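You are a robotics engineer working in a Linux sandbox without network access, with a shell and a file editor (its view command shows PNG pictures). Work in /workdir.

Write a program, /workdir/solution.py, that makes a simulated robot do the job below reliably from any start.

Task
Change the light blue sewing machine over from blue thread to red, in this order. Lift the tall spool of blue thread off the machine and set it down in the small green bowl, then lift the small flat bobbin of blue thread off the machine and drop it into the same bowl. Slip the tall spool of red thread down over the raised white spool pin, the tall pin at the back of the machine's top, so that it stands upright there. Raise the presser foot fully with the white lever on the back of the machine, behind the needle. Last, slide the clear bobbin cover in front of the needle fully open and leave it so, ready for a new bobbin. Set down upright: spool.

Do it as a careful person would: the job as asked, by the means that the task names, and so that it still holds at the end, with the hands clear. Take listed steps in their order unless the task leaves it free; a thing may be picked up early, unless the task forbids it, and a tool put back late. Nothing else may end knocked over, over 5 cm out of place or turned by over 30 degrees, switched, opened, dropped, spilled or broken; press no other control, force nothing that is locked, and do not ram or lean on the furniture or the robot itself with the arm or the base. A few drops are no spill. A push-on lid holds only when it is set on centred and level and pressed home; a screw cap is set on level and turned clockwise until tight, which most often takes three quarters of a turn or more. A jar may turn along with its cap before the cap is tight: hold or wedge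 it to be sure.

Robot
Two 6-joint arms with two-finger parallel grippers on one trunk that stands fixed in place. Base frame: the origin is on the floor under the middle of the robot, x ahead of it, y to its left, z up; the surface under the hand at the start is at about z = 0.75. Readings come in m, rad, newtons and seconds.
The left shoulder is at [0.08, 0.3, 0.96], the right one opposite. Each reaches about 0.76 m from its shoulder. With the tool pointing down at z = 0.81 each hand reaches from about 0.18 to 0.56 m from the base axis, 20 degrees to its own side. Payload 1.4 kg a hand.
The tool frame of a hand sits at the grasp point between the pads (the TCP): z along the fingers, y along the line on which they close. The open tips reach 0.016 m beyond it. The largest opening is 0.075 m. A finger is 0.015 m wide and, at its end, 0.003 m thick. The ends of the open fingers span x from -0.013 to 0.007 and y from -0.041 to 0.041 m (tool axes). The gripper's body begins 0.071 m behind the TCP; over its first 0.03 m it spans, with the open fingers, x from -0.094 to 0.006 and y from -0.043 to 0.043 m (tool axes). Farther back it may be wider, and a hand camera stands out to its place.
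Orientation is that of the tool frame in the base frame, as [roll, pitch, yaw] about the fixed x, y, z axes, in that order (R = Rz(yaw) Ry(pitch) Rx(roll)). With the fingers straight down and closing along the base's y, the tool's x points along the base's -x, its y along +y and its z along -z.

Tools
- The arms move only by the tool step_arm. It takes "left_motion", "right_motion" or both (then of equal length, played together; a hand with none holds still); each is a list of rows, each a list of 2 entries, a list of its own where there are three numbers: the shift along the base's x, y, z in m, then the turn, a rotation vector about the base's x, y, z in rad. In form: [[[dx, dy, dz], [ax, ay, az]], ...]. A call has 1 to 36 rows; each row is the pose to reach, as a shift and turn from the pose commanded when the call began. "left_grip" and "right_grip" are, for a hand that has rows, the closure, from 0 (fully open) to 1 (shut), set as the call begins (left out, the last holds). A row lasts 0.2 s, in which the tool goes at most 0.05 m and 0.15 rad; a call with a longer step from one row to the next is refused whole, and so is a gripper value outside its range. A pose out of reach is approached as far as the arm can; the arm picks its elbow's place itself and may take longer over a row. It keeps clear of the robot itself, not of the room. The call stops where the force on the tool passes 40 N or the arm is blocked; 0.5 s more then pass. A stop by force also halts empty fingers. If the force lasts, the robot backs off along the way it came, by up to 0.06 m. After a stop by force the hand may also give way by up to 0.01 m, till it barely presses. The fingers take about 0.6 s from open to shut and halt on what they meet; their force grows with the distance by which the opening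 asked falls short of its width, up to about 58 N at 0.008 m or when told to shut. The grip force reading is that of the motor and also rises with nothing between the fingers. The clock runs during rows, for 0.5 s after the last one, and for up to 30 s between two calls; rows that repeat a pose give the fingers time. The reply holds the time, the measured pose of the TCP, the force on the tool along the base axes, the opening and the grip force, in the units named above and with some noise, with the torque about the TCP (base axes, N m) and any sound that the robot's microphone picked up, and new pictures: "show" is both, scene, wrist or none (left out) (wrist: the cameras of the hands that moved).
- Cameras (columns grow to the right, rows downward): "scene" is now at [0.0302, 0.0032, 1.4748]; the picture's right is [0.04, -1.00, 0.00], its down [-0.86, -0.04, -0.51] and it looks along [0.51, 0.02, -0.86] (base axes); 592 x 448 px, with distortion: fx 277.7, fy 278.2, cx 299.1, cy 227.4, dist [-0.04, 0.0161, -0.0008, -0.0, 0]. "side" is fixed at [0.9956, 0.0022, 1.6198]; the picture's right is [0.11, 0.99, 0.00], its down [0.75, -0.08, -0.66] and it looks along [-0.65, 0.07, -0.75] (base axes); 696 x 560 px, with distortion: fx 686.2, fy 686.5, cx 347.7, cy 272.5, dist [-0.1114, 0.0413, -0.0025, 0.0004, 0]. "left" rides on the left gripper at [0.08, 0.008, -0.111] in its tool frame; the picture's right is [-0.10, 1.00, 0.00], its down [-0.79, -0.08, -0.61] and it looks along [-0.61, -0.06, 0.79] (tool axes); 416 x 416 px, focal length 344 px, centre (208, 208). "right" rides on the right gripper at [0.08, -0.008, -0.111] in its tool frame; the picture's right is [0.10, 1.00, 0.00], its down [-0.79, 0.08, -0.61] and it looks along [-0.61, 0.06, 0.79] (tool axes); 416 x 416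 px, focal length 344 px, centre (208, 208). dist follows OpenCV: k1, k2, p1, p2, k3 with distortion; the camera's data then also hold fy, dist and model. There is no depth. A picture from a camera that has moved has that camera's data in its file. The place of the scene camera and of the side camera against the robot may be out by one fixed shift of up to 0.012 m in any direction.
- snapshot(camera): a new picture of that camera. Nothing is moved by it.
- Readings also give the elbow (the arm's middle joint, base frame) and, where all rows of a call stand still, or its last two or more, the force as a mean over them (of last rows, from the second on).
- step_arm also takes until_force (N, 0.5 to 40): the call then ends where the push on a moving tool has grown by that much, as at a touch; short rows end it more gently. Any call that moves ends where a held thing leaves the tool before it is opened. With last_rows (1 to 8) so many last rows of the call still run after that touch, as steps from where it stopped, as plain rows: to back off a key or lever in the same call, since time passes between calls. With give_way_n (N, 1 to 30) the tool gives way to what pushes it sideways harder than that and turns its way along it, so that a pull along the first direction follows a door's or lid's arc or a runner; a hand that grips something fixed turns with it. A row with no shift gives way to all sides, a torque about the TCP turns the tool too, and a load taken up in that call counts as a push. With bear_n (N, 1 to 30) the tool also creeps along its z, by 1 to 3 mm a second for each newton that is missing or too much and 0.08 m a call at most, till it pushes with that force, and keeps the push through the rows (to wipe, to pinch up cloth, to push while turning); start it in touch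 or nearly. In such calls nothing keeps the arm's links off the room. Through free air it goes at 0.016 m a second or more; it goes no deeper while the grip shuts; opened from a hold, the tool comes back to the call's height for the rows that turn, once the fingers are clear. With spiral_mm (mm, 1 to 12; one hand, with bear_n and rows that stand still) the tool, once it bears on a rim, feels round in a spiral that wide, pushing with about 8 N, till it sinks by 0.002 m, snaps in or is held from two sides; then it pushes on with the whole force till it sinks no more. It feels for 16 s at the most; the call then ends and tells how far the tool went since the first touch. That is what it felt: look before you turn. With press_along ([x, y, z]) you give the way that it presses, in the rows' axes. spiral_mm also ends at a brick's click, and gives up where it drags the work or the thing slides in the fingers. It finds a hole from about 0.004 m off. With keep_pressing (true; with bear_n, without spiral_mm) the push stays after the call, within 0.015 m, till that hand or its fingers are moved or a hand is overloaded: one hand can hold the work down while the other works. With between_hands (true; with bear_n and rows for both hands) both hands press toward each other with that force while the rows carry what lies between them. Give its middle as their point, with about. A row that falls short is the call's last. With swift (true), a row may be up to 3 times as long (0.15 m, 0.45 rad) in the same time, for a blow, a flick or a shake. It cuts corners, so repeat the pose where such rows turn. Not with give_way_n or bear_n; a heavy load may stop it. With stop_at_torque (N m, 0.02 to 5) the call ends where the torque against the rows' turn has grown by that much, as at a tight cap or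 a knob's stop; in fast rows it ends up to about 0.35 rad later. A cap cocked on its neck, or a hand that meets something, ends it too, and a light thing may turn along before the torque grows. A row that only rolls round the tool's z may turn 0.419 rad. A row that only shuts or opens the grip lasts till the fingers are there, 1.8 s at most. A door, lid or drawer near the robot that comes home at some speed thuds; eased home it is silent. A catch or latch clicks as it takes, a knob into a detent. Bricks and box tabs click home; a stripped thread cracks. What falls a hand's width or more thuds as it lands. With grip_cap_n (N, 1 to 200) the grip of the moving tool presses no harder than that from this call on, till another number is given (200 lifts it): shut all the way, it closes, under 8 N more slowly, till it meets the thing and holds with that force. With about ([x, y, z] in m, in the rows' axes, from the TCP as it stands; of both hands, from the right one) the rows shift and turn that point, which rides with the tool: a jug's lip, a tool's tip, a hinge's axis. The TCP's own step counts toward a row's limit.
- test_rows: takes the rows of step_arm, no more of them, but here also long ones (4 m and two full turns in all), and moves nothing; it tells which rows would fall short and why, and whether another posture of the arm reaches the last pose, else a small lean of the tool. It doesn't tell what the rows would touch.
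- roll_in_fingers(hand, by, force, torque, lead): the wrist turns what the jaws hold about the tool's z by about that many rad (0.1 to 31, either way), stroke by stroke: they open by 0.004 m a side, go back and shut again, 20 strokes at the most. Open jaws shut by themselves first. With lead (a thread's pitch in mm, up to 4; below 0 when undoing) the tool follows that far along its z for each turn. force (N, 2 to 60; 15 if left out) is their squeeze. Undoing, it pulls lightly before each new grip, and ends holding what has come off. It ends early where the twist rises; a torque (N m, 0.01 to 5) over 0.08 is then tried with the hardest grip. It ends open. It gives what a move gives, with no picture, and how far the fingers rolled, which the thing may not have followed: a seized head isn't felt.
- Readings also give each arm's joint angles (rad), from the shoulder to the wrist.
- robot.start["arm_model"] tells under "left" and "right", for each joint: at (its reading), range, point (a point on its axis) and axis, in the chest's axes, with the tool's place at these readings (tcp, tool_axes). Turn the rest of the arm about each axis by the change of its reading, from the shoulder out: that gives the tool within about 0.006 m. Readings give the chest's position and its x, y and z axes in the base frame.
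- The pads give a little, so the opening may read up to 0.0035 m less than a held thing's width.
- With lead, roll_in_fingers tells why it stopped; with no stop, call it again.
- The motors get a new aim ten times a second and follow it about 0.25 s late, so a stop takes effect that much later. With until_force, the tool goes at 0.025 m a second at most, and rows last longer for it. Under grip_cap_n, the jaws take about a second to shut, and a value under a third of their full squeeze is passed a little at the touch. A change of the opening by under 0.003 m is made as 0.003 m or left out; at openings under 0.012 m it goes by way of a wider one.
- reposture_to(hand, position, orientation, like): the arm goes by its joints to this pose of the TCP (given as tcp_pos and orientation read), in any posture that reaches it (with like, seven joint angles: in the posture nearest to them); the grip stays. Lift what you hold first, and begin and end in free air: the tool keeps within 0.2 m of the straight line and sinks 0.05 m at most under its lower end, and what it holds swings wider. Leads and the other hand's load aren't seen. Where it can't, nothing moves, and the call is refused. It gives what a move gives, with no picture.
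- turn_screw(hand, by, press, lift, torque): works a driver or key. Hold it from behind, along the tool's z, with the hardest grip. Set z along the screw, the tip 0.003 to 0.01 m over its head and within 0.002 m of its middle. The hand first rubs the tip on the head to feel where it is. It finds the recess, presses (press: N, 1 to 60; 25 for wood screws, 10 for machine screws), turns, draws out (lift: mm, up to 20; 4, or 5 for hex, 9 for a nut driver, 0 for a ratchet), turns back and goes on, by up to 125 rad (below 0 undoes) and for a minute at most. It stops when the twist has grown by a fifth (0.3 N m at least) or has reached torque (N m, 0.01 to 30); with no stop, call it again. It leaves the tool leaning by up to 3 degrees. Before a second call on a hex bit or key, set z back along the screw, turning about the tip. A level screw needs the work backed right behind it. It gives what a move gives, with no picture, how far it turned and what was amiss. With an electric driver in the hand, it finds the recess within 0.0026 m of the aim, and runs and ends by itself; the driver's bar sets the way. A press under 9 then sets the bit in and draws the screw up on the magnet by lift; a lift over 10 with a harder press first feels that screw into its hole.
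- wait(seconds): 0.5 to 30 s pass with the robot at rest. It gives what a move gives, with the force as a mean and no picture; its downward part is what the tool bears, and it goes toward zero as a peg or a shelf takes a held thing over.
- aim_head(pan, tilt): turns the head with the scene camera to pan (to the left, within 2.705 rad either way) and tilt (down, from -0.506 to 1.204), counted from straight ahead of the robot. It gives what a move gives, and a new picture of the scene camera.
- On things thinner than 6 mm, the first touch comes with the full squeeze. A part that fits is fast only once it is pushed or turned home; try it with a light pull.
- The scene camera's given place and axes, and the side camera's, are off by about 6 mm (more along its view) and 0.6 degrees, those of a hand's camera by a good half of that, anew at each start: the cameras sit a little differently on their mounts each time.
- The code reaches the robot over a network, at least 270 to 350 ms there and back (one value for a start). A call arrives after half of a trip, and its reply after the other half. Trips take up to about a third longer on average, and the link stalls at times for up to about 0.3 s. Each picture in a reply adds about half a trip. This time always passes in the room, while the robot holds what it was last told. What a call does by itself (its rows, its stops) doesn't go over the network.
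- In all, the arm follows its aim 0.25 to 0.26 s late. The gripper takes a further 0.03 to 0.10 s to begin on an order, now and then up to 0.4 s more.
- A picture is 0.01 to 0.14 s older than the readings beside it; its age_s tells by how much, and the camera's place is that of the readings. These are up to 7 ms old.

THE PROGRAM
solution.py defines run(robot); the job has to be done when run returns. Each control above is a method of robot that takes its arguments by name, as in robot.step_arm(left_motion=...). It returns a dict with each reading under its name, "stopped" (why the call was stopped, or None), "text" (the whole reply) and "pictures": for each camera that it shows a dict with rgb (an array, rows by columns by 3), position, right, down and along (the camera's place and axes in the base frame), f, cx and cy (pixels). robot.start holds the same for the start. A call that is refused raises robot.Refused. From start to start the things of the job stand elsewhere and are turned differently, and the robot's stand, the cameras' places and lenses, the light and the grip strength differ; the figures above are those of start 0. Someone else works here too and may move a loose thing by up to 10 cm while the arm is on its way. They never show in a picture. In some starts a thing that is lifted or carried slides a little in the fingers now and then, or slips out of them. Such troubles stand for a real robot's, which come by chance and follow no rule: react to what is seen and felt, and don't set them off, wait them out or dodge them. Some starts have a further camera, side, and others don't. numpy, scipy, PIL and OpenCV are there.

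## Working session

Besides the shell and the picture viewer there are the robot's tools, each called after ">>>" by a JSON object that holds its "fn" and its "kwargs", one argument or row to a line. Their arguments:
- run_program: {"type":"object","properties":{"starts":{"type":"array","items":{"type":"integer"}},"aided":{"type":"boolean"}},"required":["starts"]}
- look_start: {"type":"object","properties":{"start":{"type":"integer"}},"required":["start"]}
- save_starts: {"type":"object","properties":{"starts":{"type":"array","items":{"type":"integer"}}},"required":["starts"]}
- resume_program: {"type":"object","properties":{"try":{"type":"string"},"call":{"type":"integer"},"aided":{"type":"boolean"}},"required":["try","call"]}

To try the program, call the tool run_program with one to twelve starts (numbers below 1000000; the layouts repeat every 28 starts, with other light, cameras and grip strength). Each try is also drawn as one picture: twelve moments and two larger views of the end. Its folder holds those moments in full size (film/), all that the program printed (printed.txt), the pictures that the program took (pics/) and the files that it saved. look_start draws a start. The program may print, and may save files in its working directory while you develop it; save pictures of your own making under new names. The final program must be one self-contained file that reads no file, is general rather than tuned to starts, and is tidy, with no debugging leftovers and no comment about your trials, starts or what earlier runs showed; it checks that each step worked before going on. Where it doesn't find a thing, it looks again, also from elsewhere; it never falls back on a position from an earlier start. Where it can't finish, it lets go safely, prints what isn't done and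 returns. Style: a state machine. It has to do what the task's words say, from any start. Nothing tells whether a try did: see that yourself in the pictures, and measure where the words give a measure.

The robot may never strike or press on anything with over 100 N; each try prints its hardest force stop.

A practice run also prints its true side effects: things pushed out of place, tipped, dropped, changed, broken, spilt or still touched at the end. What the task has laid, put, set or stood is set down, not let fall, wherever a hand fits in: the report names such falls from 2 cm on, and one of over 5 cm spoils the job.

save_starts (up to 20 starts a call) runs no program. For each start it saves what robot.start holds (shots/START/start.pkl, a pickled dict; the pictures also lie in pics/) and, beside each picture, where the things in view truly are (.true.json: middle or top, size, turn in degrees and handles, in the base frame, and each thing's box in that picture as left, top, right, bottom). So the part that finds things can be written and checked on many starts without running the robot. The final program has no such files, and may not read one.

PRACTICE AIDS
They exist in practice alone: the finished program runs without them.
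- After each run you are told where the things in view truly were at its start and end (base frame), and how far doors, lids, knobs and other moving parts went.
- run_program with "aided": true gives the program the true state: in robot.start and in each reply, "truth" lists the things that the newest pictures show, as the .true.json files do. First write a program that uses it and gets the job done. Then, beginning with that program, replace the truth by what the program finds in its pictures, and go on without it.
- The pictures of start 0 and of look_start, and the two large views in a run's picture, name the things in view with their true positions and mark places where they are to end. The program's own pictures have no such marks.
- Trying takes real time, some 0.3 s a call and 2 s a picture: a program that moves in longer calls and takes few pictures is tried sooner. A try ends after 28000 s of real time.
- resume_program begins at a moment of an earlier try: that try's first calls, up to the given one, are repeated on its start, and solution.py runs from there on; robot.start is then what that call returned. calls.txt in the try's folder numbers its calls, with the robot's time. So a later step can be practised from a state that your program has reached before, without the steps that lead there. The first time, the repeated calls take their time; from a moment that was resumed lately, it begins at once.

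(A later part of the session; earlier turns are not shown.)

>>> {"fn": "run_program", "kwargs": {
  "starts": [644,645,646,647,648,649,650,651,652,653,654,655],
  "aided": true
}}

```text
start 644: the program ran to its end; ended at 420 s after 164 calls; force stops 0; side effects: none; picture: runs/040_start644/film.png
truly, at the start (base frame, m): thread spool middle [0.6, 0.117, 1.008], turned 0.0 degrees; small bowl middle [0.316, -0.1, 0.773], turned 160.0 degrees; wound bobbin middle [0.62, 0.094, 0.996], turned 0.0 degrees; thread spool middle [0.625, 0.23, 0.772], turned -126.0 degrees; spool pin seat top [0.6, 0.117, 0.986], turned 0.0 degrees; presser foot lever middle [0.451, 0.159, 0.885], turned to -0.0 degrees (shut 0.0, open 55.0); bobbin cover middle [0.453, 0.059, 0.816], slid to 0.0 (shut 0.0, open 0.034); empty bobbin middle [0.495, -0.2, 0.756], turned 0.0 degrees; presser foot middle [0.45, 0.112, 0.843], slid to -0.0 (shut 0.0, open 0.008); dotted cotton patch middle [0.552, -0.336, 0.751], its own corners [[0.489, -0.424, 0.751], [0.617, -0.418, 0.751], [0.612, -0.251, 0.751], [0.485, -0.258, 0.752]], 100% lying open; sewing machine middle [0.523, 0.087, 0.875], turned 0.0 degrees; wound bobbin middle [0.485, -0.08, 0.756], turned 0.0 degrees; button middle [0.55, -0.51, 0.752], turned 160.0 degrees; stitch dial middle [0.524, 0.03, 0.947], turned to 40.0 degrees (shut 0.0, open 280.0); accessory drawer middle [0.565, 0.065, 0.767], slid to 0.0 (shut 0.0, open 0.06); thread spool middle [0.675, -0.19, 0.772], turned 0.0 degrees
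truly, at the end (base frame, m): thread spool middle [0.315, -0.105, 0.779], turned -69.0 degrees; small bowl middle [0.316, -0.1, 0.773], turned 160.0 degrees; wound bobbin middle [0.314, -0.129, 0.767], turned 51.0 degrees; thread spool middle [0.599, 0.117, 1.008], turned -117.0 degrees; spool pin seat top [0.6, 0.117, 0.986], turned 0.0 degrees; presser foot lever middle [0.451, 0.16, 0.913], turned to 54.9 degrees (shut 0.0, open 55.0); bobbin cover middle [0.453, 0.025, 0.816], slid to 0.034 (shut 0.0, open 0.034); needle bar middle [0.452, 0.099, 0.873], slid to 0.0002 (shut 0.0, open 0.022); presser foot middle [0.45, 0.112, 0.851], slid to 0.0078 (shut 0.0, open 0.008); sewing machine middle [0.523, 0.086, 0.875], turned 0.0 degrees; stitch dial middle [0.524, 0.03, 0.947], turned to 40.0 degrees (shut 0.0, open 280.0); empty bobbin middle [0.495, -0.2, 0.756], turned 0.0 degrees; winder spindle middle [0.62, 0.094, 0.995], turned to -0.7 degrees (shut 0.0, open 360.0); dotted cotton patch middle [0.552, -0.336, 0.751], its own corners [[0.489, -0.424, 0.751], [0.617, -0.418, 0.751], [0.612, -0.251, 0.751], [0.485, -0.258, 0.752]], 100% lying open; wound bobbin middle [0.485, -0.08, 0.756], turned 0.0 degrees
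truly, parts that move: presser foot lever turns from 0 (shut) to 55 (open) degrees: -0 at the start, -0 to 55 on the way, 54.9 at the end; bobbin cover slides from 0 (shut) to 34 (open) mm: 0 at the start, 0 to 34 on the way, 34 at the end; presser foot slides from 0 (shut) to 8 (open) mm: -0 at the start, -0 to 7.8 on the way, 7.8 at the end; stitch dial turns from 0 (shut) to 280 (open) degrees: 40 at the start, 40 to 40 on the way, 40 at the end; accessory drawer slides from 0 (shut) to 60 (open) mm: 0 at the start, 0 to 0 on the way, 0 at the end; winder spindle turns from 0 (shut) to 360 (open) degrees: -0 at the start, -0.7 to -0 on the way, -0.7 at the end; handwheel turns from 0 (shut) to 360 (open) degrees: -0 at the start, -0 to -0 on the way, 0 at the end; power switch slides from 0 (shut) to 10 (open) mm: -0 at the start, -0 to -0 on the way, -0 at the end

start 645: the program ran to its end; ended at 615 s after 207 calls; force stops 0; side effects: none; picture: runs/040_start645/film.png
truly, at the start (base frame, m): thread spool middle [0.65, -0.033, 1.008], turned 0.0 degrees; small bowl middle [0.299, -0.136, 0.773], turned -130.0 degrees; wound bobbin middle [0.67, -0.056, 0.996], turned 0.0 degrees; thread spool middle [0.673, 0.086, 0.772], turned -74.0 degrees; spool pin seat top [0.65, -0.033, 0.986], turned 0.0 degrees; presser foot lever middle [0.501, 0.009, 0.885], turned to -0.0 degrees (shut 0.0, open 55.0); bobbin cover middle [0.503, -0.091, 0.816], slid to 0.0 (shut 0.0, open 0.034); wound bobbin middle [0.535, -0.23, 0.756], turned 0.0 degrees; empty bobbin middle [0.545, -0.35, 0.756], turned 0.0 degrees; tension dial middle [0.517, -0.104, 0.954], turned to 80.0 degrees (shut 0.0, open 160.0); stitch dial middle [0.574, -0.12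, 0.947], turned to 40.0 degrees (shut 0.0, open 280.0); presser foot middle [0.5, -0.038, 0.843], slid to -0.0 (shut 0.0, open 0.008); sewing machine middle [0.573, -0.063, 0.875], turned 0.0 degrees; dotted cotton patch middle [0.602, -0.486, 0.751], its own corners [[0.539, -0.574, 0.751], [0.667, -0.568, 0.751], [0.662, -0.401, 0.751], [0.535, -0.408, 0.752]], 100% lying open; reverse lever middle [0.655, -0.113, 0.851], slid to -0.0 (shut 0.0, open 0.012); accessory drawer middle [0.615, -0.085, 0.767], slid to 0.0 (shut 0.0, open 0.06)
truly, at the end (base frame, m): thread spool middle [0.298, -0.133, 0.779], turned 10.0 degrees; small bowl middle [0.299, -0.136, 0.773], turned -130.0 degrees; wound bobbin middle [0.306, -0.153, 0.767], turned -7.0 degrees; thread spool middle [0.649, -0.033, 1.008], turned -81.0 degrees; spool pin seat top [0.65, -0.033, 0.986], turned 0.0 degrees; presser foot lever middle [0.501, 0.01, 0.913], turned to 54.9 degrees (shut 0.0, open 55.0); bobbin cover middle [0.503, -0.125, 0.816], slid to 0.034 (shut 0.0, open 0.034); tension dial middle [0.517, -0.105, 0.954], turned to 80.0 degrees (shut 0.0, open 160.0); stitch dial middle [0.574, -0.12, 0.947], turned to 40.0 degrees (shut 0.0, open 280.0); needle bar middle [0.502, -0.051, 0.873], slid to 0.0002 (shut 0.0, open 0.022); wound bobbin middle [0.535, -0.23, 0.756], turned 0.0 degrees; presser foot middle [0.5, -0.038, 0.851], slid to 0.0078 (shut 0.0, open 0.008); empty bobbin middle [0.545, -0.35, 0.756], turned 0.0 degrees; sewing machine middle [0.573, -0.064, 0.875], turned 0.0 degrees
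truly, parts that move: presser foot lever turns from 0 (shut) to 55 (open) degrees: -0 at the start, -0 to 55 on the way, 54.9 at the end; bobbin cover slides from 0 (shut) to 34 (open) mm: 0 at the start, 0 to 34 on the way, 34 at the end; tension dial turns from 0 (shut) to 160 (open) degrees: 80 at the start, 80 to 80 on the way, 80 at the end; stitch dial turns from 0 (shut) to 280 (open) degrees: 40 at the start, 40 to 40 on the way, 40 at the end; presser foot slides from 0 (shut) to 8 (open) mm: -0 at the start, -0 to 7.8 on the way, 7.8 at the end; reverse lever slides from 0 (shut) to 12 (open) mm: -0 at the start, -0 to -0 on the way, -0 at the end; accessory drawer slides from 0 (shut) to 60 (open) mm: 0 at the start, 0 to 0 on the way, 0 at the end; spool pin slides from 0 (shut) to 32 (open) mm: 32 at the start, 32 to 32 on the way, 32 at the end

start 646: the program ran to its end; ended at 543 s after 191 calls; force stops 0; side effects: none; picture: runs/040_start646/film.png
truly, at the start (base frame, m): thread spool middle [0.65, -0.033, 1.008], turned 0.0 degrees; small bowl middle [0.287, -0.056, 0.773], turned 80.0 degrees; wound bobbin middle [0.67, -0.056, 0.996], turned 0.0 degrees; thread spool middle [0.713, 0.112, 0.772], turned 7.0 degrees; spool pin seat top [0.65, -0.033, 0.986], turned 0.0 degrees; presser foot lever middle [0.501, 0.009, 0.885], turned to -0.0 degrees (shut 0.0, open 55.0); bobbin cover middle [0.503, -0.091, 0.816], slid to 0.0 (shut 0.0, open 0.034); wound bobbin middle [0.535, -0.23, 0.756], turned 0.0 degrees; empty bobbin middle [0.545, -0.35, 0.756], turned 0.0 degrees; stitch dial middle [0.574, -0.12, 0.947], turned to 40.0 degrees (shut 0.0, open 280.0); presser foot middle [0.5, -0.038, 0.843], slid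 to -0.0 (shut 0.0, open 0.008); sewing machine middle [0.573, -0.063, 0.875], turned 0.0 degrees; dotted cotton patch middle [0.602, -0.486, 0.751], its own corners [[0.539, -0.574, 0.751], [0.667, -0.568, 0.751], [0.662, -0.401, 0.751], [0.535, -0.408, 0.752]], 100% lying open; thread spool middle [0.725, -0.34, 0.772], turned 0.0 degrees; power switch middle [0.713, -0.091, 0.853], slid to -0.0 (shut 0.0, open 0.01); winder spindle middle [0.67, -0.056, 0.995], turned to -0.0 degrees (shut 0.0, open 360.0)
truly, at the end (base frame, m): thread spool middle [0.289, -0.055, 0.779], turned 74.0 degrees; small bowl middle [0.287, -0.056, 0.773], turned 80.0 degrees; wound bobbin middle [0.287, -0.078, 0.765], turned 51.0 degrees; thread spool middle [0.649, -0.034, 1.008], turned -38.0 degrees; spool pin seat top [0.65, -0.033, 0.986], turned 0.0 degrees; presser foot lever middle [0.501, 0.01, 0.913], turned to 54.9 degrees (shut 0.0, open 55.0); bobbin cover middle [0.503, -0.125, 0.816], slid to 0.034 (shut 0.0, open 0.034); tension dial middle [0.517, -0.105, 0.954], turned to 80.0 degrees (shut 0.0, open 160.0); stitch dial middle [0.574, -0.12, 0.947], turned to 40.0 degrees (shut 0.0, open 280.0); needle bar middle [0.502, -0.051, 0.873], slid to 0.0004 (shut 0.0, open 0.022); wound bobbin middle [0.535, -0.23, 0.756], turned 0.0 degrees; presser foot middle [0.5, -0.038, 0.851], slid to 0.0078 (shut 0.0, open 0.008); empty bobbin middle [0.545, -0.35, 0.756], turned 0.0 degrees; sewing machine middle [0.573, -0.064, 0.875], turned 0.0 degrees
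truly, parts that move: presser foot lever turns from 0 (shut) to 55 (open) degrees: -0 at the start, -0 to 55 on the way, 54.9 at the end; bobbin cover slides from 0 (shut) to 34 (open) mm: 0 at the start, 0 to 34 on the way, 34 at the end; stitch dial turns from 0 (shut) to 280 (open) degrees: 40 at the start, 40 to 40 on the way, 40 at the end; presser foot slides from 0 (shut) to 8 (open) mm: -0 at the start, -0 to 7.8 on the way, 7.8 at the end; power switch slides from 0 (shut) to 10 (open) mm: -0 at the start, -0 to -0 on the way, -0 at the end; winder spindle turns from 0 (shut) to 360 (open) degrees: -0 at the start, -0.9 to -0 on the way, -0.9 at the end; handwheel turns from 0 (shut) to 360 (open) degrees: -0 at the start, -0 to -0 on the way, -0 at the end; tension dial turns from 0 (shut) to 160 (open) degrees: 80 at the start, 80 to 80 on the way, 80 at the end

start 647: the program ran to its end; ended at 527 s after 185 calls; force stops 0; side effects: none; picture: runs/040_start647/film.png
truly, at the start (base frame, m): thread spool middle [0.65, -0.083, 1.008], turned 0.0 degrees; small bowl middle [0.29, -0.19, 0.773], turned 158.0 degrees; wound bobbin middle [0.67, -0.106, 0.996], turned 0.0 degrees; thread spool middle [0.674, -0.029, 0.772], turned 148.0 degrees; spool pin seat top [0.65, -0.083, 0.986], turned 0.0 degrees; presser foot lever middle [0.501, -0.041, 0.885], turned to -0.0 degrees (shut 0.0, open 55.0); bobbin cover middle [0.503, -0.141, 0.816], slid to 0.0 (shut 0.0, open 0.034); wound bobbin middle [0.535, -0.28, 0.756], turned 0.0 degrees; empty bobbin middle [0.545, -0.4, 0.756], turned 0.0 degrees; stitch dial middle [0.574, -0.17, 0.947], turned to 40.0 degrees (shut 0.0, open 280.0); presser foot middle [0.5, -0.088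, 0.843], slid to -0.0 (shut 0.0, open 0.008); sewing machine middle [0.573, -0.113, 0.875], turned 0.0 degrees; dotted cotton patch middle [0.602, -0.536, 0.751], its own corners [[0.539, -0.624, 0.751], [0.667, -0.618, 0.751], [0.662, -0.451, 0.751], [0.535, -0.458, 0.752]], 100% lying open; power switch middle [0.713, -0.141, 0.853], slid to -0.0 (shut 0.0, open 0.01); thread spool middle [0.725, -0.39, 0.772], turned 0.0 degrees; pedal plug middle [0.718, -0.135, 0.809], turned 90.0 degrees
truly, at the end (base frame, m): thread spool middle [0.291, -0.189, 0.779], turned 58.0 degrees; small bowl middle [0.29, -0.19, 0.773], turned 158.0 degrees; wound bobbin middle [0.292, -0.207, 0.767], turned 0.0 degrees; thread spool middle [0.65, -0.083, 1.008], turned 135.0 degrees; spool pin seat top [0.65, -0.083, 0.986], turned 0.0 degrees; presser foot lever middle [0.501, -0.04, 0.913], turned to 54.9 degrees (shut 0.0, open 55.0); bobbin cover middle [0.503, -0.175, 0.816], slid to 0.0337 (shut 0.0, open 0.034); tension dial middle [0.517, -0.155, 0.954], turned to 80.0 degrees (shut 0.0, open 160.0); stitch dial middle [0.574, -0.17, 0.947], turned to 40.0 degrees (shut 0.0, open 280.0); needle bar middle [0.502, -0.101, 0.873], slid to 0.0003 (shut 0.0, open 0.022); presser foot middle [0.5, -0.088, 0.851], slid to 0.0078 (shut 0.0, open 0.008); wound bobbin middle [0.535, -0.28, 0.756], turned 0.0 degrees; sewing machine middle [0.573, -0.114, 0.875], turned 0.0 degrees; empty bobbin middle [0.545, -0.4, 0.756], turned 0.0 degrees; winder spindle middle [0.67, -0.106, 0.995], turned to 2.2 degrees (shut 0.0, open 360.0)
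truly, parts that move: presser foot lever turns from 0 (shut) to 55 (open) degrees: -0 at the start, -0 to 55 on the way, 54.9 at the end; bobbin cover slides from 0 (shut) to 34 (open) mm: 0 at the start, 0 to 34 on the way, 33.7 at the end; stitch dial turns from 0 (shut) to 280 (open) degrees: 40 at the start, 40 to 40 on the way, 40 at the end; presser foot slides from 0 (shut) to 8 (open) mm: -0 at the start, -0 to 7.8 on the way, 7.8 at the end; power switch slides from 0 (shut) to 10 (open) mm: -0 at the start, -0 to -0 on the way, -0 at the end; handwheel turns from 0 (shut) to 360 (open) degrees: -0 at the start, -0 to -0 on the way, -0 at the end; tension dial turns from 0 (shut) to 160 (open) degrees: 80 at the start, 80 to 80 on the way, 80 at the end; reverse lever slides from 0 (shut) to 12 (open) mm: -0 at the start, -0 to -0 on the way, -0 at the end

start 648: the program ran to its end; ended at 443 s after 163 calls; force stops 0; side effects: none; picture: runs/040_start648/film.png
truly, at the start (base frame, m): thread spool middle [0.554, 0.436, 1.008], turned 45.0 degrees; small bowl middle [0.439, 0.103, 0.773], turned -45.0 degrees; wound bobbin middle [0.584, 0.434, 0.996], turned 45.0 degrees; thread spool middle [0.494, 0.574, 0.772], turned 68.0 degrees; spool pin seat top [0.554, 0.436, 0.986], turned 45.0 degrees; presser foot lever middle [0.419, 0.361, 0.885], turned to -0.0 degrees (shut 0.0, open 55.0); bobbin cover middle [0.491, 0.291, 0.816], slid to 0.0 (shut 0.0, open 0.034); presser foot middle [0.451, 0.327, 0.843], slid to -0.0 (shut 0.0, open 0.008); sewing machine middle [0.521, 0.36, 0.875], turned 45.0 degrees; stitch dial middle [0.561, 0.321, 0.947], turned to 40.0 degrees (shut 0.0, open 280.0); wound bobbin middle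 [0.612, 0.216, 0.756], turned 45.0 degrees; winder spindle middle [0.584, 0.434, 0.995], turned to -0.0 degrees (shut 0.0, open 360.0); power switch middle [0.639, 0.44, 0.853], slid to -0.0 (shut 0.0, open 0.01); handwheel middle [0.624, 0.464, 0.94], turned to -0.0 degrees (shut 0.0, open 360.0); power plug middle [0.611, 0.479, 0.802], turned 135.0 degrees; pedal plug middle [0.639, 0.448, 0.809], turned 135.0 degrees
truly, at the end (base frame, m): thread spool middle [0.441, 0.097, 0.779], turned -41.0 degrees; small bowl middle [0.439, 0.103, 0.773], turned -45.0 degrees; wound bobbin middle [0.434, 0.123, 0.767], turned -177.0 degrees; thread spool middle [0.553, 0.435, 1.008], turned 84.0 degrees; spool pin seat top [0.554, 0.436, 0.986], turned 45.0 degrees; presser foot lever middle [0.418, 0.361, 0.913], turned to 54.9 degrees (shut 0.0, open 55.0); bobbin cover middle [0.515, 0.267, 0.816], slid to 0.034 (shut 0.0, open 0.034); needle bar middle [0.462, 0.319, 0.873], slid to 0.0004 (shut 0.0, open 0.022); presser foot middle [0.451, 0.327, 0.851], slid to 0.0078 (shut 0.0, open 0.008); stitch dial middle [0.561, 0.321, 0.947], turned to 40.0 degrees (shut 0.0, open 280.0); spool pin middle [0.554, 0.436, 1.01], slid to 0.032 (shut 0.0, open 0.032); sewing machine middle [0.521, 0.36, 0.875], turned 45.0 degrees; winder spindle middle [0.584, 0.434, 0.995], turned to 0.3 degrees (shut 0.0, open 360.0); handwheel middle [0.624, 0.464, 0.94], turned to 0.0 degrees (shut 0.0, open 360.0); reverse lever middle [0.614, 0.384, 0.851], slid to -0.0 (shut 0.0, open 0.012); accessory drawer middle [0.566, 0.375, 0.767], slid to 0.0 (shut 0.0, open 0.06)
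truly, parts that move: presser foot lever turns from 0 (shut) to 55 (open) degrees: -0 at the start, -0 to 55 on the way, 54.9 at the end; bobbin cover slides from 0 (shut) to 34 (open) mm: 0 at the start, 0 to 34 on the way, 34 at the end; presser foot slides from 0 (shut) to 8 (open) mm: -0 at the start, -0 to 7.8 on the way, 7.8 at the end; stitch dial turns from 0 (shut) to 280 (open) degrees: 40 at the start, 40 to 40 on the way, 40 at the end; winder spindle turns from 0 (shut) to 360 (open) degrees: -0 at the start, -0 to 0.3 on the way, 0.3 at the end; power switch slides from 0 (shut) to 10 (open) mm: -0 at the start, -0 to -0 on the way, -0 at the end; handwheel turns from 0 (shut) to 360 (open) degrees: -0 at the start, -0 to -0 on the way, 0 at the end; tension dial turns from 0 (shut) to 160 (open) degrees: 80 at the start, 80 to 80 on the way, 80 at the end

start 649: the program ran to its end; ended at 688 s after 240 calls; force stops 0; side effects: none; picture: runs/040_start649/film.png
truly, at the start (base frame, m): thread spool middle [0.65, -0.083, 1.008], turned 0.0 degrees; small bowl middle [0.3, -0.06, 0.773], turned -71.0 degrees; wound bobbin middle [0.67, -0.106, 0.996], turned 0.0 degrees; thread spool middle [0.686, 0.023, 0.772], turned -77.0 degrees; spool pin seat top [0.65, -0.083, 0.986], turned 0.0 degrees; presser foot lever middle [0.501, -0.041, 0.885], turned to -0.0 degrees (shut 0.0, open 55.0); bobbin cover middle [0.503, -0.141, 0.816], slid to 0.0 (shut 0.0, open 0.034); wound bobbin middle [0.535, -0.28, 0.756], turned 0.0 degrees; tension dial middle [0.517, -0.154, 0.954], turned to 80.0 degrees (shut 0.0, open 160.0); empty bobbin middle [0.545, -0.4, 0.756], turned 0.0 degrees; stitch dial middle [0.574, -0.17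, 0.947], turned to 40.0 degrees (shut 0.0, open 280.0); presser foot middle [0.5, -0.088, 0.843], slid to -0.0 (shut 0.0, open 0.008); sewing machine middle [0.573, -0.113, 0.875], turned 0.0 degrees; reverse lever middle [0.655, -0.163, 0.851], slid to -0.0 (shut 0.0, open 0.012); accessory drawer middle [0.615, -0.135, 0.767], slid to 0.0 (shut 0.0, open 0.06); dotted cotton patch middle [0.602, -0.536, 0.751], its own corners [[0.539, -0.624, 0.751], [0.667, -0.618, 0.751], [0.662, -0.451, 0.751], [0.535, -0.458, 0.752]], 100% lying open
truly, at the end (base frame, m): thread spool middle [0.298, -0.058, 0.779], turned 1.0 degrees; small bowl middle [0.3, -0.06, 0.773], turned -71.0 degrees; wound bobbin middle [0.298, -0.082, 0.765], turned 44.0 degrees; thread spool middle [0.649, -0.082, 1.008], turned -122.0 degrees; spool pin seat top [0.65, -0.083, 0.986], turned 0.0 degrees; presser foot lever middle [0.501, -0.04, 0.913], turned to 54.9 degrees (shut 0.0, open 55.0); bobbin cover middle [0.503, -0.175, 0.816], slid to 0.034 (shut 0.0, open 0.034); tension dial middle [0.517, -0.155, 0.954], turned to 80.0 degrees (shut 0.0, open 160.0); stitch dial middle [0.574, -0.17, 0.947], turned to 40.0 degrees (shut 0.0, open 280.0); needle bar middle [0.502, -0.101, 0.873], slid to 0.0004 (shut 0.0, open 0.022); presser foot middle [0.5, -0.088, 0.851], slid to 0.0078 (shut 0.0, open 0.008); wound bobbin middle [0.535, -0.28, 0.756], turned 0.0 degrees; sewing machine middle [0.573, -0.114, 0.875], turned 0.0 degrees; empty bobbin middle [0.545, -0.4, 0.756], turned 0.0 degrees; spool pin middle [0.65, -0.083, 1.01], slid to 0.032 (shut 0.0, open 0.032); winder spindle middle [0.67, -0.106, 0.995], turned to -0.2 degrees (shut 0.0, open 360.0)
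truly, parts that move: presser foot lever turns from 0 (shut) to 55 (open) degrees: -0 at the start, -0 to 55 on the way, 54.9 at the end; bobbin cover slides from 0 (shut) to 34 (open) mm: 0 at the start, 0 to 34 on the way, 34 at the end; tension dial turns from 0 (shut) to 160 (open) degrees: 80 at the start, 80 to 80 on the way, 80 at the end; stitch dial turns from 0 (shut) to 280 (open) degrees: 40 at the start, 40 to 40 on the way, 40 at the end; presser foot slides from 0 (shut) to 8 (open) mm: -0 at the start, -0 to 7.8 on the way, 7.8 at the end; reverse lever slides from 0 (shut) to 12 (open) mm: -0 at the start, -0 to -0 on the way, -0 at the end; accessory drawer slides from 0 (shut) to 60 (open) mm: 0 at the start, 0 to 0 on the way, 0 at the end; spool pin slides from 0 (shut) to 32 (open) mm: 32 at the start, 32 to 32 on the way, 32 at the end
GRASP: the blue spool is not where it was

start 650: the program ran to its end; ended at 537 s after 200 calls; force stops 0; side effects: none; picture: runs/040_start650/film.png
truly, at the start (base frame, m): thread spool middle [0.65, -0.083, 1.008], turned 0.0 degrees; small bowl middle [0.406, -0.252, 0.773], turned -3.0 degrees; wound bobbin middle [0.67, -0.106, 0.996], turned 0.0 degrees; thread spool middle [0.669, -0.001, 0.772], turned 4.0 degrees; spool pin seat top [0.65, -0.083, 0.986], turned 0.0 degrees; presser foot lever middle [0.501, -0.041, 0.885], turned to -0.0 degrees (shut 0.0, open 55.0); bobbin cover middle [0.503, -0.141, 0.816], slid to 0.0 (shut 0.0, open 0.034); wound bobbin middle [0.535, -0.28, 0.756], turned 0.0 degrees; empty bobbin middle [0.545, -0.4, 0.756], turned 0.0 degrees; stitch dial middle [0.574, -0.17, 0.947], turned to 40.0 degrees (shut 0.0, open 280.0); presser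 foot middle [0.5, -0.088, 0.843], slid to -0.0 (shut 0.0, open 0.008); sewing machine middle [0.573, -0.113, 0.875], turned 0.0 degrees; dotted cotton patch middle [0.602, -0.536, 0.751], its own corners [[0.539, -0.624, 0.751], [0.667, -0.618, 0.751], [0.662, -0.451, 0.751], [0.535, -0.458, 0.752]], 100% lying open; winder spindle middle [0.67, -0.106, 0.995], turned to -0.0 degrees (shut 0.0, open 360.0); power switch middle [0.713, -0.141, 0.853], slid to -0.0 (shut 0.0, open 0.01); thread spool middle [0.725, -0.39, 0.772], turned 0.0 degrees
truly, at the end (base frame, m): thread spool middle [0.41, -0.253, 0.779], turned -62.0 degrees; small bowl middle [0.406, -0.252, 0.773], turned -3.0 degrees; wound bobbin middle [0.395, -0.27, 0.765], turned 24.0 degrees; thread spool middle [0.649, -0.083, 1.008], turned 14.0 degrees; spool pin seat top [0.65, -0.083, 0.986], turned 0.0 degrees; presser foot lever middle [0.501, -0.04, 0.913], turned to 54.9 degrees (shut 0.0, open 55.0); bobbin cover middle [0.503, -0.175, 0.816], slid to 0.0339 (shut 0.0, open 0.034); tension dial middle [0.517, -0.155, 0.954], turned to 80.0 degrees (shut 0.0, open 160.0); stitch dial middle [0.574, -0.17, 0.947], turned to 40.0 degrees (shut 0.0, open 280.0); needle bar middle [0.502, -0.101, 0.873], slid to 0.0002 (shut 0.0, open 0.022); presser foot middle [0.5, -0.088, 0.851], slid to 0.0078 (shut 0.0, open 0.008); wound bobbin middle [0.535, -0.28, 0.756], turned 0.0 degrees; sewing machine middle [0.573, -0.114, 0.875], turned 0.0 degrees; empty bobbin middle [0.545, -0.4, 0.756], turned 0.0 degrees; spool pin middle [0.65, -0.083, 1.01], slid to 0.0318 (shut 0.0, open 0.032); winder spindle middle [0.67, -0.106, 0.995], turned to -1.6 degrees (shut 0.0, open 360.0)
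truly, parts that move: presser foot lever turns from 0 (shut) to 55 (open) degrees: -0 at the start, -0 to 55 on the way, 54.9 at the end; bobbin cover slides from 0 (shut) to 34 (open) mm: 0 at the start, 0 to 34 on the way, 33.9 at the end; stitch dial turns from 0 (shut) to 280 (open) degrees: 40 at the start, 40 to 40 on the way, 40 at the end; presser foot slides from 0 (shut) to 8 (open) mm: -0 at the start, -0 to 7.8 on the way, 7.8 at the end; winder spindle turns from 0 (shut) to 360 (open) degrees: -0 at the start, -1.6 to -0 on the way, -1.6 at the end; power switch slides from 0 (shut) to 10 (open) mm: -0 at the start, -0 to -0 on the way, -0 at the end; spool pin slides from 0 (shut) to 32 (open) mm: 32 at the start, 31.8 to 32 on the way, 31.8 at the end; handwheel turns from 0 (shut) to 360 (open) degrees: -0 at the start, -0 to -0 on the way, -0 at the end

start 651: the program ran to its end; ended at 638 s after 218 calls; force stops 0; side effects: none; picture: runs/040_start651/film.png
truly, at the start (base frame, m): thread spool middle [0.65, 0.017, 1.008], turned 0.0 degrees; small bowl middle [0.322, -0.165, 0.773], turned 104.0 degrees; wound bobbin middle [0.67, -0.006, 0.996], turned 0.0 degrees; thread spool middle [0.677, 0.135, 0.772], turned -92.0 degrees; spool pin seat top [0.65, 0.017, 0.986], turned 0.0 degrees; presser foot lever middle [0.501, 0.059, 0.885], turned to -0.0 degrees (shut 0.0, open 55.0); bobbin cover middle [0.503, -0.041, 0.816], slid to 0.0 (shut 0.0, open 0.034); empty bobbin middle [0.545, -0.3, 0.756], turned 0.0 degrees; wound bobbin middle [0.535, -0.18, 0.756], turned 0.0 degrees; dotted cotton patch middle [0.602, -0.436, 0.751], its own corners [[0.539, -0.524, 0.751], [0.667, -0.518, 0.751], [0.662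, -0.351, 0.751], [0.535, -0.358, 0.752]], 100% lying open; stitch dial middle [0.574, -0.07, 0.947], turned to 40.0 degrees (shut 0.0, open 280.0); presser foot middle [0.5, 0.012, 0.843], slid to -0.0 (shut 0.0, open 0.008); sewing machine middle [0.573, -0.013, 0.875], turned 0.0 degrees; thread spool middle [0.725, -0.29, 0.772], turned 0.0 degrees; reverse lever middle [0.655, -0.063, 0.851], slid to -0.0 (shut 0.0, open 0.012); accessory drawer middle [0.615, -0.035, 0.767], slid to 0.0 (shut 0.0, open 0.06)
truly, at the end (base frame, m): thread spool middle [0.321, -0.163, 0.779], turned -71.0 degrees; small bowl middle [0.322, -0.165, 0.773], turned 105.0 degrees; wound bobbin middle [0.32, -0.191, 0.766], turned 46.0 degrees; thread spool middle [0.649, 0.017, 1.008], turned -98.0 degrees; spool pin seat top [0.65, 0.017, 0.986], turned 0.0 degrees; presser foot lever middle [0.501, 0.06, 0.913], turned to 54.9 degrees (shut 0.0, open 55.0); bobbin cover middle [0.503, -0.075, 0.816], slid to 0.0337 (shut 0.0, open 0.034); tension dial middle [0.517, -0.055, 0.954], turned to 80.0 degrees (shut 0.0, open 160.0); stitch dial middle [0.574, -0.07, 0.947], turned to 40.0 degrees (shut 0.0, open 280.0); empty bobbin middle [0.545, -0.3, 0.756], turned 0.0 degrees; wound bobbin middle [0.535, -0.18, 0.756], turned 0.0 degrees; needle bar middle [0.502, -0.001, 0.873], slid to 0.0002 (shut 0.0, open 0.022); presser foot middle [0.5, 0.012, 0.851], slid to 0.0078 (shut 0.0, open 0.008)
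truly, parts that move: presser foot lever turns from 0 (shut) to 55 (open) degrees: -0 at the start, -0 to 55 on the way, 54.9 at the end; bobbin cover slides from 0 (shut) to 34 (open) mm: 0 at the start, 0 to 34 on the way, 33.7 at the end; stitch dial turns from 0 (shut) to 280 (open) degrees: 40 at the start, 40 to 40 on the way, 40 at the end; presser foot slides from 0 (shut) to 8 (open) mm: -0 at the start, -0 to 7.8 on the way, 7.8 at the end; reverse lever slides from 0 (shut) to 12 (open) mm: -0 at the start, -0 to -0 on the way, -0 at the end; accessory drawer slides from 0 (shut) to 60 (open) mm: 0 at the start, 0 to 0 on the way, 0 at the end; winder spindle turns from 0 (shut) to 360 (open) degrees: -0 at the start, -0.1 to 0.2 on the way, -0.1 at the end; handwheel turns from 0 (shut) to 360 (open) degrees: -0 at the start, -0 to -0 on the way, 0 at the end

start 652: the program ran to its end; ended at 686 s after 222 calls; force stops 0; side effects: none; picture: runs/040_start652/film.png
truly, at the start (base frame, m): thread spool middle [0.65, -0.033, 1.008], turned 0.0 degrees; small bowl middle [0.306, -0.103, 0.773], turned 13.0 degrees; wound bobbin middle [0.67, -0.056, 0.996], turned 0.0 degrees; thread spool middle [0.691, 0.116, 0.772], turned -77.0 degrees; spool pin seat top [0.65, -0.033, 0.986], turned 0.0 degrees; presser foot lever middle [0.501, 0.009, 0.885], turned to -0.0 degrees (shut 0.0, open 55.0); bobbin cover middle [0.503, -0.091, 0.816], slid to 0.0 (shut 0.0, open 0.034); wound bobbin middle [0.535, -0.23, 0.756], turned 0.0 degrees; empty bobbin middle [0.545, -0.35, 0.756], turned 0.0 degrees; stitch dial middle [0.574, -0.12, 0.947], turned to 40.0 degrees (shut 0.0, open 280.0); presser foot middle [0.5, -0.038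, 0.843], slid to -0.0 (shut 0.0, open 0.008); sewing machine middle [0.573, -0.063, 0.875], turned 0.0 degrees; dotted cotton patch middle [0.602, -0.486, 0.751], its own corners [[0.539, -0.574, 0.751], [0.667, -0.568, 0.751], [0.662, -0.401, 0.751], [0.535, -0.408, 0.752]], 100% lying open; reverse lever middle [0.655, -0.113, 0.851], slid to -0.0 (shut 0.0, open 0.012); accessory drawer middle [0.615, -0.085, 0.767], slid to 0.0 (shut 0.0, open 0.06); thread spool middle [0.725, -0.34, 0.772], turned 0.0 degrees
truly, at the end (base frame, m): thread spool middle [0.302, -0.1, 0.779], turned 50.0 degrees; small bowl middle [0.306, -0.103, 0.773], turned 13.0 degrees; wound bobbin middle [0.306, -0.123, 0.763], turned 36.0 degrees; thread spool middle [0.649, -0.033, 1.008], turned -108.0 degrees; spool pin seat top [0.65, -0.033, 0.986], turned 0.0 degrees; presser foot lever middle [0.501, 0.01, 0.913], turned to 54.9 degrees (shut 0.0, open 55.0); bobbin cover middle [0.503, -0.125, 0.816], slid to 0.034 (shut 0.0, open 0.034); tension dial middle [0.517, -0.105, 0.954], turned to 80.0 degrees (shut 0.0, open 160.0); stitch dial middle [0.574, -0.12, 0.947], turned to 40.0 degrees (shut 0.0, open 280.0); needle bar middle [0.502, -0.051, 0.873], slid to 0.0002 (shut 0.0, open 0.022); presser foot middle [0.5, -0.038, 0.851], slid to 0.0078 (shut 0.0, open 0.008); wound bobbin middle [0.535, -0.23, 0.756], turned 0.0 degrees; empty bobbin middle [0.545, -0.35, 0.756], turned 0.0 degrees; sewing machine middle [0.573, -0.064, 0.875], turned 0.0 degrees
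truly, parts that move: presser foot lever turns from 0 (shut) to 55 (open) degrees: -0 at the start, -0 to 55 on the way, 54.9 at the end; bobbin cover slides from 0 (shut) to 34 (open) mm: 0 at the start, 0 to 34 on the way, 34 at the end; stitch dial turns from 0 (shut) to 280 (open) degrees: 40 at the start, 40 to 40 on the way, 40 at the end; presser foot slides from 0 (shut) to 8 (open) mm: -0 at the start, -0 to 7.8 on the way, 7.8 at the end; reverse lever slides from 0 (shut) to 12 (open) mm: -0 at the start, -0 to -0 on the way, -0 at the end; accessory drawer slides from 0 (shut) to 60 (open) mm: 0 at the start, 0 to 0 on the way, 0 at the end; handwheel turns from 0 (shut) to 360 (open) degrees: -0 at the start, -0 to -0 on the way, -0 at the end; power switch slides from 0 (shut) to 10 (open) mm: -0 at the start, -0 to -0 on the way, -0 at the end
the left arm finds no place to look from
the right arm finds no place to look from
GRASP: the red spool is not where it was

start 653: the program ran to its end; ended at 645 s after 224 calls; force stops 0; side effects: none; picture: runs/040_start653/film.png
truly, at the start (base frame, m): thread spool middle [0.65, -0.033, 1.008], turned 0.0 degrees; small bowl middle [0.332, -0.178, 0.773], turned -52.0 degrees; wound bobbin middle [0.67, -0.056, 0.996], turned 0.0 degrees; thread spool middle [0.691, 0.018, 0.772], turned -174.0 degrees; spool pin seat top [0.65, -0.033, 0.986], turned 0.0 degrees; presser foot lever middle [0.501, 0.009, 0.885], turned to -0.0 degrees (shut 0.0, open 55.0); bobbin cover middle [0.503, -0.091, 0.816], slid to 0.0 (shut 0.0, open 0.034); wound bobbin middle [0.535, -0.23, 0.756], turned 0.0 degrees; empty bobbin middle [0.545, -0.35, 0.756], turned 0.0 degrees; stitch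 dial middle [0.574, -0.12, 0.947], turned to 40.0 degrees (shut 0.0, open 280.0); presser foot middle [0.5, -0.038, 0.843], slid to -0.0 (shut 0.0, open 0.008); dotted cotton patch middle [0.602, -0.486, 0.751], its own corners [[0.539, -0.574, 0.751], [0.667, -0.568, 0.751], [0.662, -0.401, 0.751], [0.535, -0.408, 0.752]], 100% lying open; sewing machine middle [0.573, -0.063, 0.875], turned 0.0 degrees; thread spool middle [0.725, -0.34, 0.772], turned 0.0 degrees; power switch middle [0.713, -0.091, 0.853], slid to -0.0 (shut 0.0, open 0.01); winder spindle middle [0.67, -0.056, 0.995], turned to -0.0 degrees (shut 0.0, open 360.0)
truly, at the end (base frame, m): thread spool middle [0.333, -0.176, 0.779], turned 47.0 degrees; small bowl middle [0.332, -0.178, 0.773], turned -52.0 degrees; wound bobbin middle [0.33, -0.2, 0.765], turned 49.0 degrees; thread spool middle [0.65, -0.032, 1.008], turned -128.0 degrees; spool pin seat top [0.65, -0.033, 0.986], turned 0.0 degrees; presser foot lever middle [0.501, 0.01, 0.913], turned to 54.9 degrees (shut 0.0, open 55.0); bobbin cover middle [0.503, -0.125, 0.816], slid to 0.034 (shut 0.0, open 0.034); tension dial middle [0.517, -0.105, 0.954], turned to 80.0 degrees (shut 0.0, open 160.0); stitch dial middle [0.574, -0.12, 0.947], turned to 40.0 degrees (shut 0.0, open 280.0); needle bar middle [0.502, -0.051, 0.873], slid to 0.0002 (shut 0.0, open 0.022); presser foot middle [0.5, -0.038, 0.851], slid to 0.0078 (shut 0.0, open 0.008); wound bobbin middle [0.538, -0.23, 0.756], turned 1.0 degrees; empty bobbin middle [0.545, -0.35, 0.756], turned 0.0 degrees; sewing machine middle [0.573, -0.064, 0.875], turned 0.0 degrees
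truly, parts that move: presser foot lever turns from 0 (shut) to 55 (open) degrees: -0 at the start, -0 to 55 on the way, 54.9 at the end; bobbin cover slides from 0 (shut) to 34 (open) mm: 0 at the start, 0 to 34 on the way, 34 at the end; stitch dial turns from 0 (shut) to 280 (open) degrees: 40 at the start, 40 to 40 on the way, 40 at the end; presser foot slides from 0 (shut) to 8 (open) mm: -0 at the start, -0 to 7.8 on the way, 7.8 at the end; power switch slides from 0 (shut) to 10 (open) mm: -0 at the start, -0 to -0 on the way, -0 at the end; winder spindle turns from 0 (shut) to 360 (open) degrees: -0 at the start, -0 to -0 on the way, -0 at the end; handwheel turns from 0 (shut) to 360 (open) degrees: -0 at the start, -0 to -0 on the way, -0 at the end; tension dial turns from 0 (shut) to 160 (open) degrees: 80 at the start, 80 to 80 on the way, 80 at the end

start 654: the program ran to its end; ended at 712 s after 238 calls; force stops 0; side effects: none; picture: runs/040_start654/film.png
truly, at the start (base frame, m): thread spool middle [0.65, -0.033, 1.008], turned 0.0 degrees; small bowl middle [0.335, -0.189, 0.773], turned -94.0 degrees; wound bobbin middle [0.67, -0.056, 0.996], turned 0.0 degrees; thread spool middle [0.713, 0.114, 0.772], turned -57.0 degrees; spool pin seat top [0.65, -0.033, 0.986], turned 0.0 degrees; presser foot lever middle [0.501, 0.009, 0.885], turned to -0.0 degrees (shut 0.0, open 55.0); bobbin cover middle [0.503, -0.091, 0.816], slid to 0.0 (shut 0.0, open 0.034); wound bobbin middle [0.535, -0.23, 0.756], turned 0.0 degrees; empty bobbin middle [0.545, -0.35, 0.756], turned 0.0 degrees; stitch dial middle [0.574, -0.12, 0.947], turned to 40.0 degrees (shut 0.0, open 280.0); presser foot middle [0.5, -0.038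, 0.843], slid to -0.0 (shut 0.0, open 0.008); dotted cotton patch middle [0.602, -0.486, 0.751], its own corners [[0.539, -0.574, 0.751], [0.667, -0.568, 0.751], [0.662, -0.401, 0.751], [0.535, -0.408, 0.752]], 100% lying open; sewing machine middle [0.573, -0.063, 0.875], turned 0.0 degrees; reverse lever middle [0.655, -0.113, 0.851], slid to -0.0 (shut 0.0, open 0.012); accessory drawer middle [0.615, -0.085, 0.767], slid to 0.0 (shut 0.0, open 0.06); thread spool middle [0.725, -0.34, 0.772], turned 0.0 degrees
truly, at the end (base frame, m): thread spool middle [0.336, -0.186, 0.779], turned -94.0 degrees; small bowl middle [0.335, -0.189, 0.773], turned -94.0 degrees; wound bobbin middle [0.314, -0.178, 0.766], turned -75.0 degrees; thread spool middle [0.649, -0.033, 1.008], turned -58.0 degrees; spool pin seat top [0.65, -0.033, 0.986], turned 0.0 degrees; presser foot lever middle [0.501, 0.01, 0.913], turned to 54.9 degrees (shut 0.0, open 55.0); bobbin cover middle [0.503, -0.125, 0.816], slid to 0.034 (shut 0.0, open 0.034); tension dial middle [0.517, -0.105, 0.954], turned to 80.0 degrees (shut 0.0, open 160.0); stitch dial middle [0.574, -0.12, 0.947], turned to 40.0 degrees (shut 0.0, open 280.0); needle bar middle [0.502, -0.051, 0.873], slid to 0.0004 (shut 0.0, open 0.022); presser foot middle [0.5, -0.038, 0.851], slid to 0.0078 (shut 0.0, open 0.008); wound bobbin middle [0.535, -0.23, 0.756], turned 0.0 degrees; empty bobbin middle [0.545, -0.35, 0.756], turned 0.0 degrees; sewing machine middle [0.573, -0.064, 0.875], turned 0.0 degrees
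truly, parts that move: presser foot lever turns from 0 (shut) to 55 (open) degrees: -0 at the start, -0 to 55 on the way, 54.9 at the end; bobbin cover slides from 0 (shut) to 34 (open) mm: 0 at the start, 0 to 34 on the way, 34 at the end; stitch dial turns from 0 (shut) to 280 (open) degrees: 40 at the start, 40 to 40 on the way, 40 at the end; presser foot slides from 0 (shut) to 8 (open) mm: -0 at the start, -0 to 7.8 on the way, 7.8 at the end; reverse lever slides from 0 (shut) to 12 (open) mm: -0 at the start, -0 to -0 on the way, -0 at the end; accessory drawer slides from 0 (shut) to 60 (open) mm: 0 at the start, 0 to 0 on the way, 0 at the end; winder spindle turns from 0 (shut) to 360 (open) degrees: -0 at the start, -0.2 to -0 on the way, -0.1 at the end; handwheel turns from 0 (shut) to 360 (open) degrees: -0 at the start, -0 to -0 on the way, -0 at the end
GRASP: the blue spool is not where it was

start 655: the program ran to its end; ended at 508 s after 188 calls; force stops 0; side effects: none; picture: runs/040_start655/film.png
truly, at the start (base frame, m): thread spool middle [0.65, -0.083, 1.008], turned 0.0 degrees; small bowl middle [0.288, -0.209, 0.773], turned -92.0 degrees; wound bobbin middle [0.67, -0.106, 0.996], turned 0.0 degrees; thread spool middle [0.717, 0.064, 0.772], turned -46.0 degrees; spool pin seat top [0.65, -0.083, 0.986], turned 0.0 degrees; presser foot lever middle [0.501, -0.041, 0.885], turned to -0.0 degrees (shut 0.0, open 55.0); bobbin cover middle [0.503, -0.141, 0.816], slid to 0.0 (shut 0.0, open 0.034); wound bobbin middle [0.535, -0.28, 0.756], turned 0.0 degrees; empty bobbin middle [0.545, -0.4, 0.756], turned 0.0 degrees; stitch dial middle [0.574, -0.17, 0.947], turned to 40.0 degrees (shut 0.0, open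 280.0); presser foot middle [0.5, -0.088, 0.843], slid to -0.0 (shut 0.0, open 0.008); sewing machine middle [0.573, -0.113, 0.875], turned 0.0 degrees; dotted cotton patch middle [0.602, -0.536, 0.751], its own corners [[0.539, -0.624, 0.751], [0.667, -0.618, 0.751], [0.662, -0.451, 0.751], [0.535, -0.458, 0.752]], 100% lying open; winder spindle middle [0.67, -0.106, 0.995], turned to -0.0 degrees (shut 0.0, open 360.0); power switch middle [0.713, -0.141, 0.853], slid to -0.0 (shut 0.0, open 0.01); thread spool middle [0.725, -0.39, 0.772], turned 0.0 degrees
truly, at the end (base frame, m): thread spool middle [0.288, -0.204, 0.779], turned 48.0 degrees; small bowl middle [0.288, -0.209, 0.773], turned -92.0 degrees; wound bobbin middle [0.288, -0.228, 0.763], turned 55.0 degrees; thread spool middle [0.649, -0.084, 1.008], turned -95.0 degrees; spool pin seat top [0.65, -0.083, 0.986], turned 0.0 degrees; presser foot lever middle [0.501, -0.04, 0.913], turned to 54.9 degrees (shut 0.0, open 55.0); bobbin cover middle [0.503, -0.175, 0.816], slid to 0.034 (shut 0.0, open 0.034); tension dial middle [0.517, -0.155, 0.954], turned to 80.0 degrees (shut 0.0, open 160.0); stitch dial middle [0.574, -0.17, 0.947], turned to 40.0 degrees (shut 0.0, open 280.0); needle bar middle [0.502, -0.101, 0.873], slid to 0.0004 (shut 0.0, open 0.022); presser foot middle [0.5, -0.088, 0.851], slid to 0.0078 (shut 0.0, open 0.008); wound bobbin middle [0.535, -0.28, 0.756], turned 0.0 degrees; sewing machine middle [0.573, -0.114, 0.875], turned 0.0 degrees; empty bobbin middle [0.545, -0.4, 0.756], turned 0.0 degrees; winder spindle middle [0.67, -0.106, 0.995], turned to -0.2 degrees (shut 0.0, open 360.0)
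truly, parts that move: presser foot lever turns from 0 (shut) to 55 (open) degrees: -0 at the start, -0 to 55 on the way, 54.9 at the end; bobbin cover slides from 0 (shut) to 34 (open) mm: 0 at the start, 0 to 34 on the way, 34 at the end; stitch dial turns from 0 (shut) to 280 (open) degrees: 40 at the start, 40 to 40 on the way, 40 at the end; presser foot slides from 0 (shut) to 8 (open) mm: -0 at the start, -0 to 7.8 on the way, 7.8 at the end; winder spindle turns from 0 (shut) to 360 (open) degrees: -0 at the start, -0.2 to -0 on the way, -0.2 at the end; power switch slides from 0 (shut) to 10 (open) mm: -0 at the start, -0 to -0 on the way, -0 at the end; handwheel turns from 0 (shut) to 360 (open) degrees: -0 at the start, -0 to -0 on the way, 0 at the end; tension dial turns from 0 (shut) to 160 (open) degrees: 80 at the start, 80 to 80 on the way, 80 at the end
```

```bash
cd /workdir; for s in 649 654 652; do echo "--- $s"; grep -n -B9 -A3 "not where" runs/040_start$s/out.txt | cut -c1-170; done; grep -n "^==" runs/040_start653/out.txt | tr '\n' ' '
```

```text
--- 649
43-== FIND #56 t=511
44-  #59 gap 75.0
45-  #60 l look 145 0.83 ok moved [-0.   0.2  0.4  0.   0.  -0. ] at [-238.7   39.4  329.5] h-43 p54
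46-    recognise blue spool 42 0.74 [-164.   -43.2  236.3] guess [-165.   -40.9  236. ] 
47-== GRASP #60 t=522
48-  #64 gap 44.1
49-  #65 r look 197 0.89 ok moved [-0.7 -0.6 -0.5 -0.1  0.2  0.1] at [-186.2  -61.8  306.1] h40 p45
50-    recognise blue spool 5 0.08 None guess [-164.   -43.2  236.3] 
51-    recognise blue spool 80 0.99 [-134.9  -51.   236.4] guess [-136.8  -52.8  236. ] 
52:GRASP: the blue spool is not where it was
53-== RECOVER #65 t=555
54-== FIND #65 t=555
55-  #68 gap 75.0
--- 654
44-== FIND #58 t=548
45-  #61 gap 74.5
46-  #62 l look 100 0.71 ok moved [ 0.1  0.3 -0.1  0.  -0.  -0. ] at [-244.2   29.3  335.1] h-39 p53
47-    recognise blue spool 43 0.74 [-162.9  -40.2  236.1] guess [-163.9  -39.4  236. ] 
48-== GRASP #62 t=559
49-  #66 gap 44.1
50-  #67 r look 154 0.79 ok moved [-0.3 -1.6  0.3  0.1  0.1 -0. ] at [-176.9  -66.   310.8] h49 p44
51-    recognise blue spool 0 0.00 None guess [-162.9  -40.2  236.1] 
52-    recognise blue spool 81 0.94 [-125.5  -49.6  235.9] guess [-127.9  -52.4  236. ] 
53:GRASP: the blue spool is not where it was
54-== RECOVER #67 t=617
55-== FIND #67 t=617
56-  #70 gap 74.9
--- 652
107-Done: drop the blue bobbin into the bowl.
108-== FIND #110 t=718
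109-  #116 r look 51 1.00 ok moved [-0.1 -0.  -0.3  0.  -0.  -0. ] at [-178.4  167.6  122.8] h-8 p46
110-    recognise red spool 39 0.97 [ 37.8 149.1   0.9] guess [ 29.6 150.6   0. ] 
111-== GRASP #116 t=736
112-  #120 gap 44.0
113-  #121 l look 57 0.92 ok moved [ 1.  -1.9  0.1 -0.2  0.2  0. ] at [  7.8 157.9  68.1] h-20 p37
114-    recognise red spool 8 0.09 None guess [ 37.8 149.1   0.9] 
115-    recognise red spool 87 0.90 [ 19.5 127.2  -0.5] guess [ 16.1 129.5   0. ] 
116:GRASP: the red spool is not where it was
117-== RECOVER #121 t=827
118-  #122 glide miss [-1.4 -0.5 -2.7  0.   0.2  0.1] q3 1.65
119-== FIND #122 t=829
1:== SURVEY #0 t=1 13:== FIND #28 t=103 18:== GRASP #36 t=123 33:== CARRY #49 t=247 36:== STAND_ON_TOP #50 t=249 43:== FIND #57 t=454 47:== GRASP #61 t=468 62:== CARRY #74 t=564 65:== STAND_IN_BOWL #75 t=569 73:== FIND #82 t=608 78:== FIND #86 t=622 81:== GRASP #89 t=633 96:== CARRY #101 t=673 99:== DROP_IN_BOWL #102 t=679 106:== CHECK_BOWL #108 t=713 112:== FIND #112 t=724 115:== GRASP #118 t=741 130:== CARRY #131 t=819 133:== STAND_ON_TOP #132 t=822 141:== FIND #140 t=909 145:== GRASP #144 t=917 157:== CARRY #154 t=968 160:== AIM_AT_PIN #155 t=971 191:== SLIP_ON_PIN #179 t=1072 199:== FIND #188 t=1091 204:== RAISE_FOOT #193 t=1099 217:== OPEN_COVER #207 t=1137 227:== CLEAR_HANDS #223 t=1214 
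```

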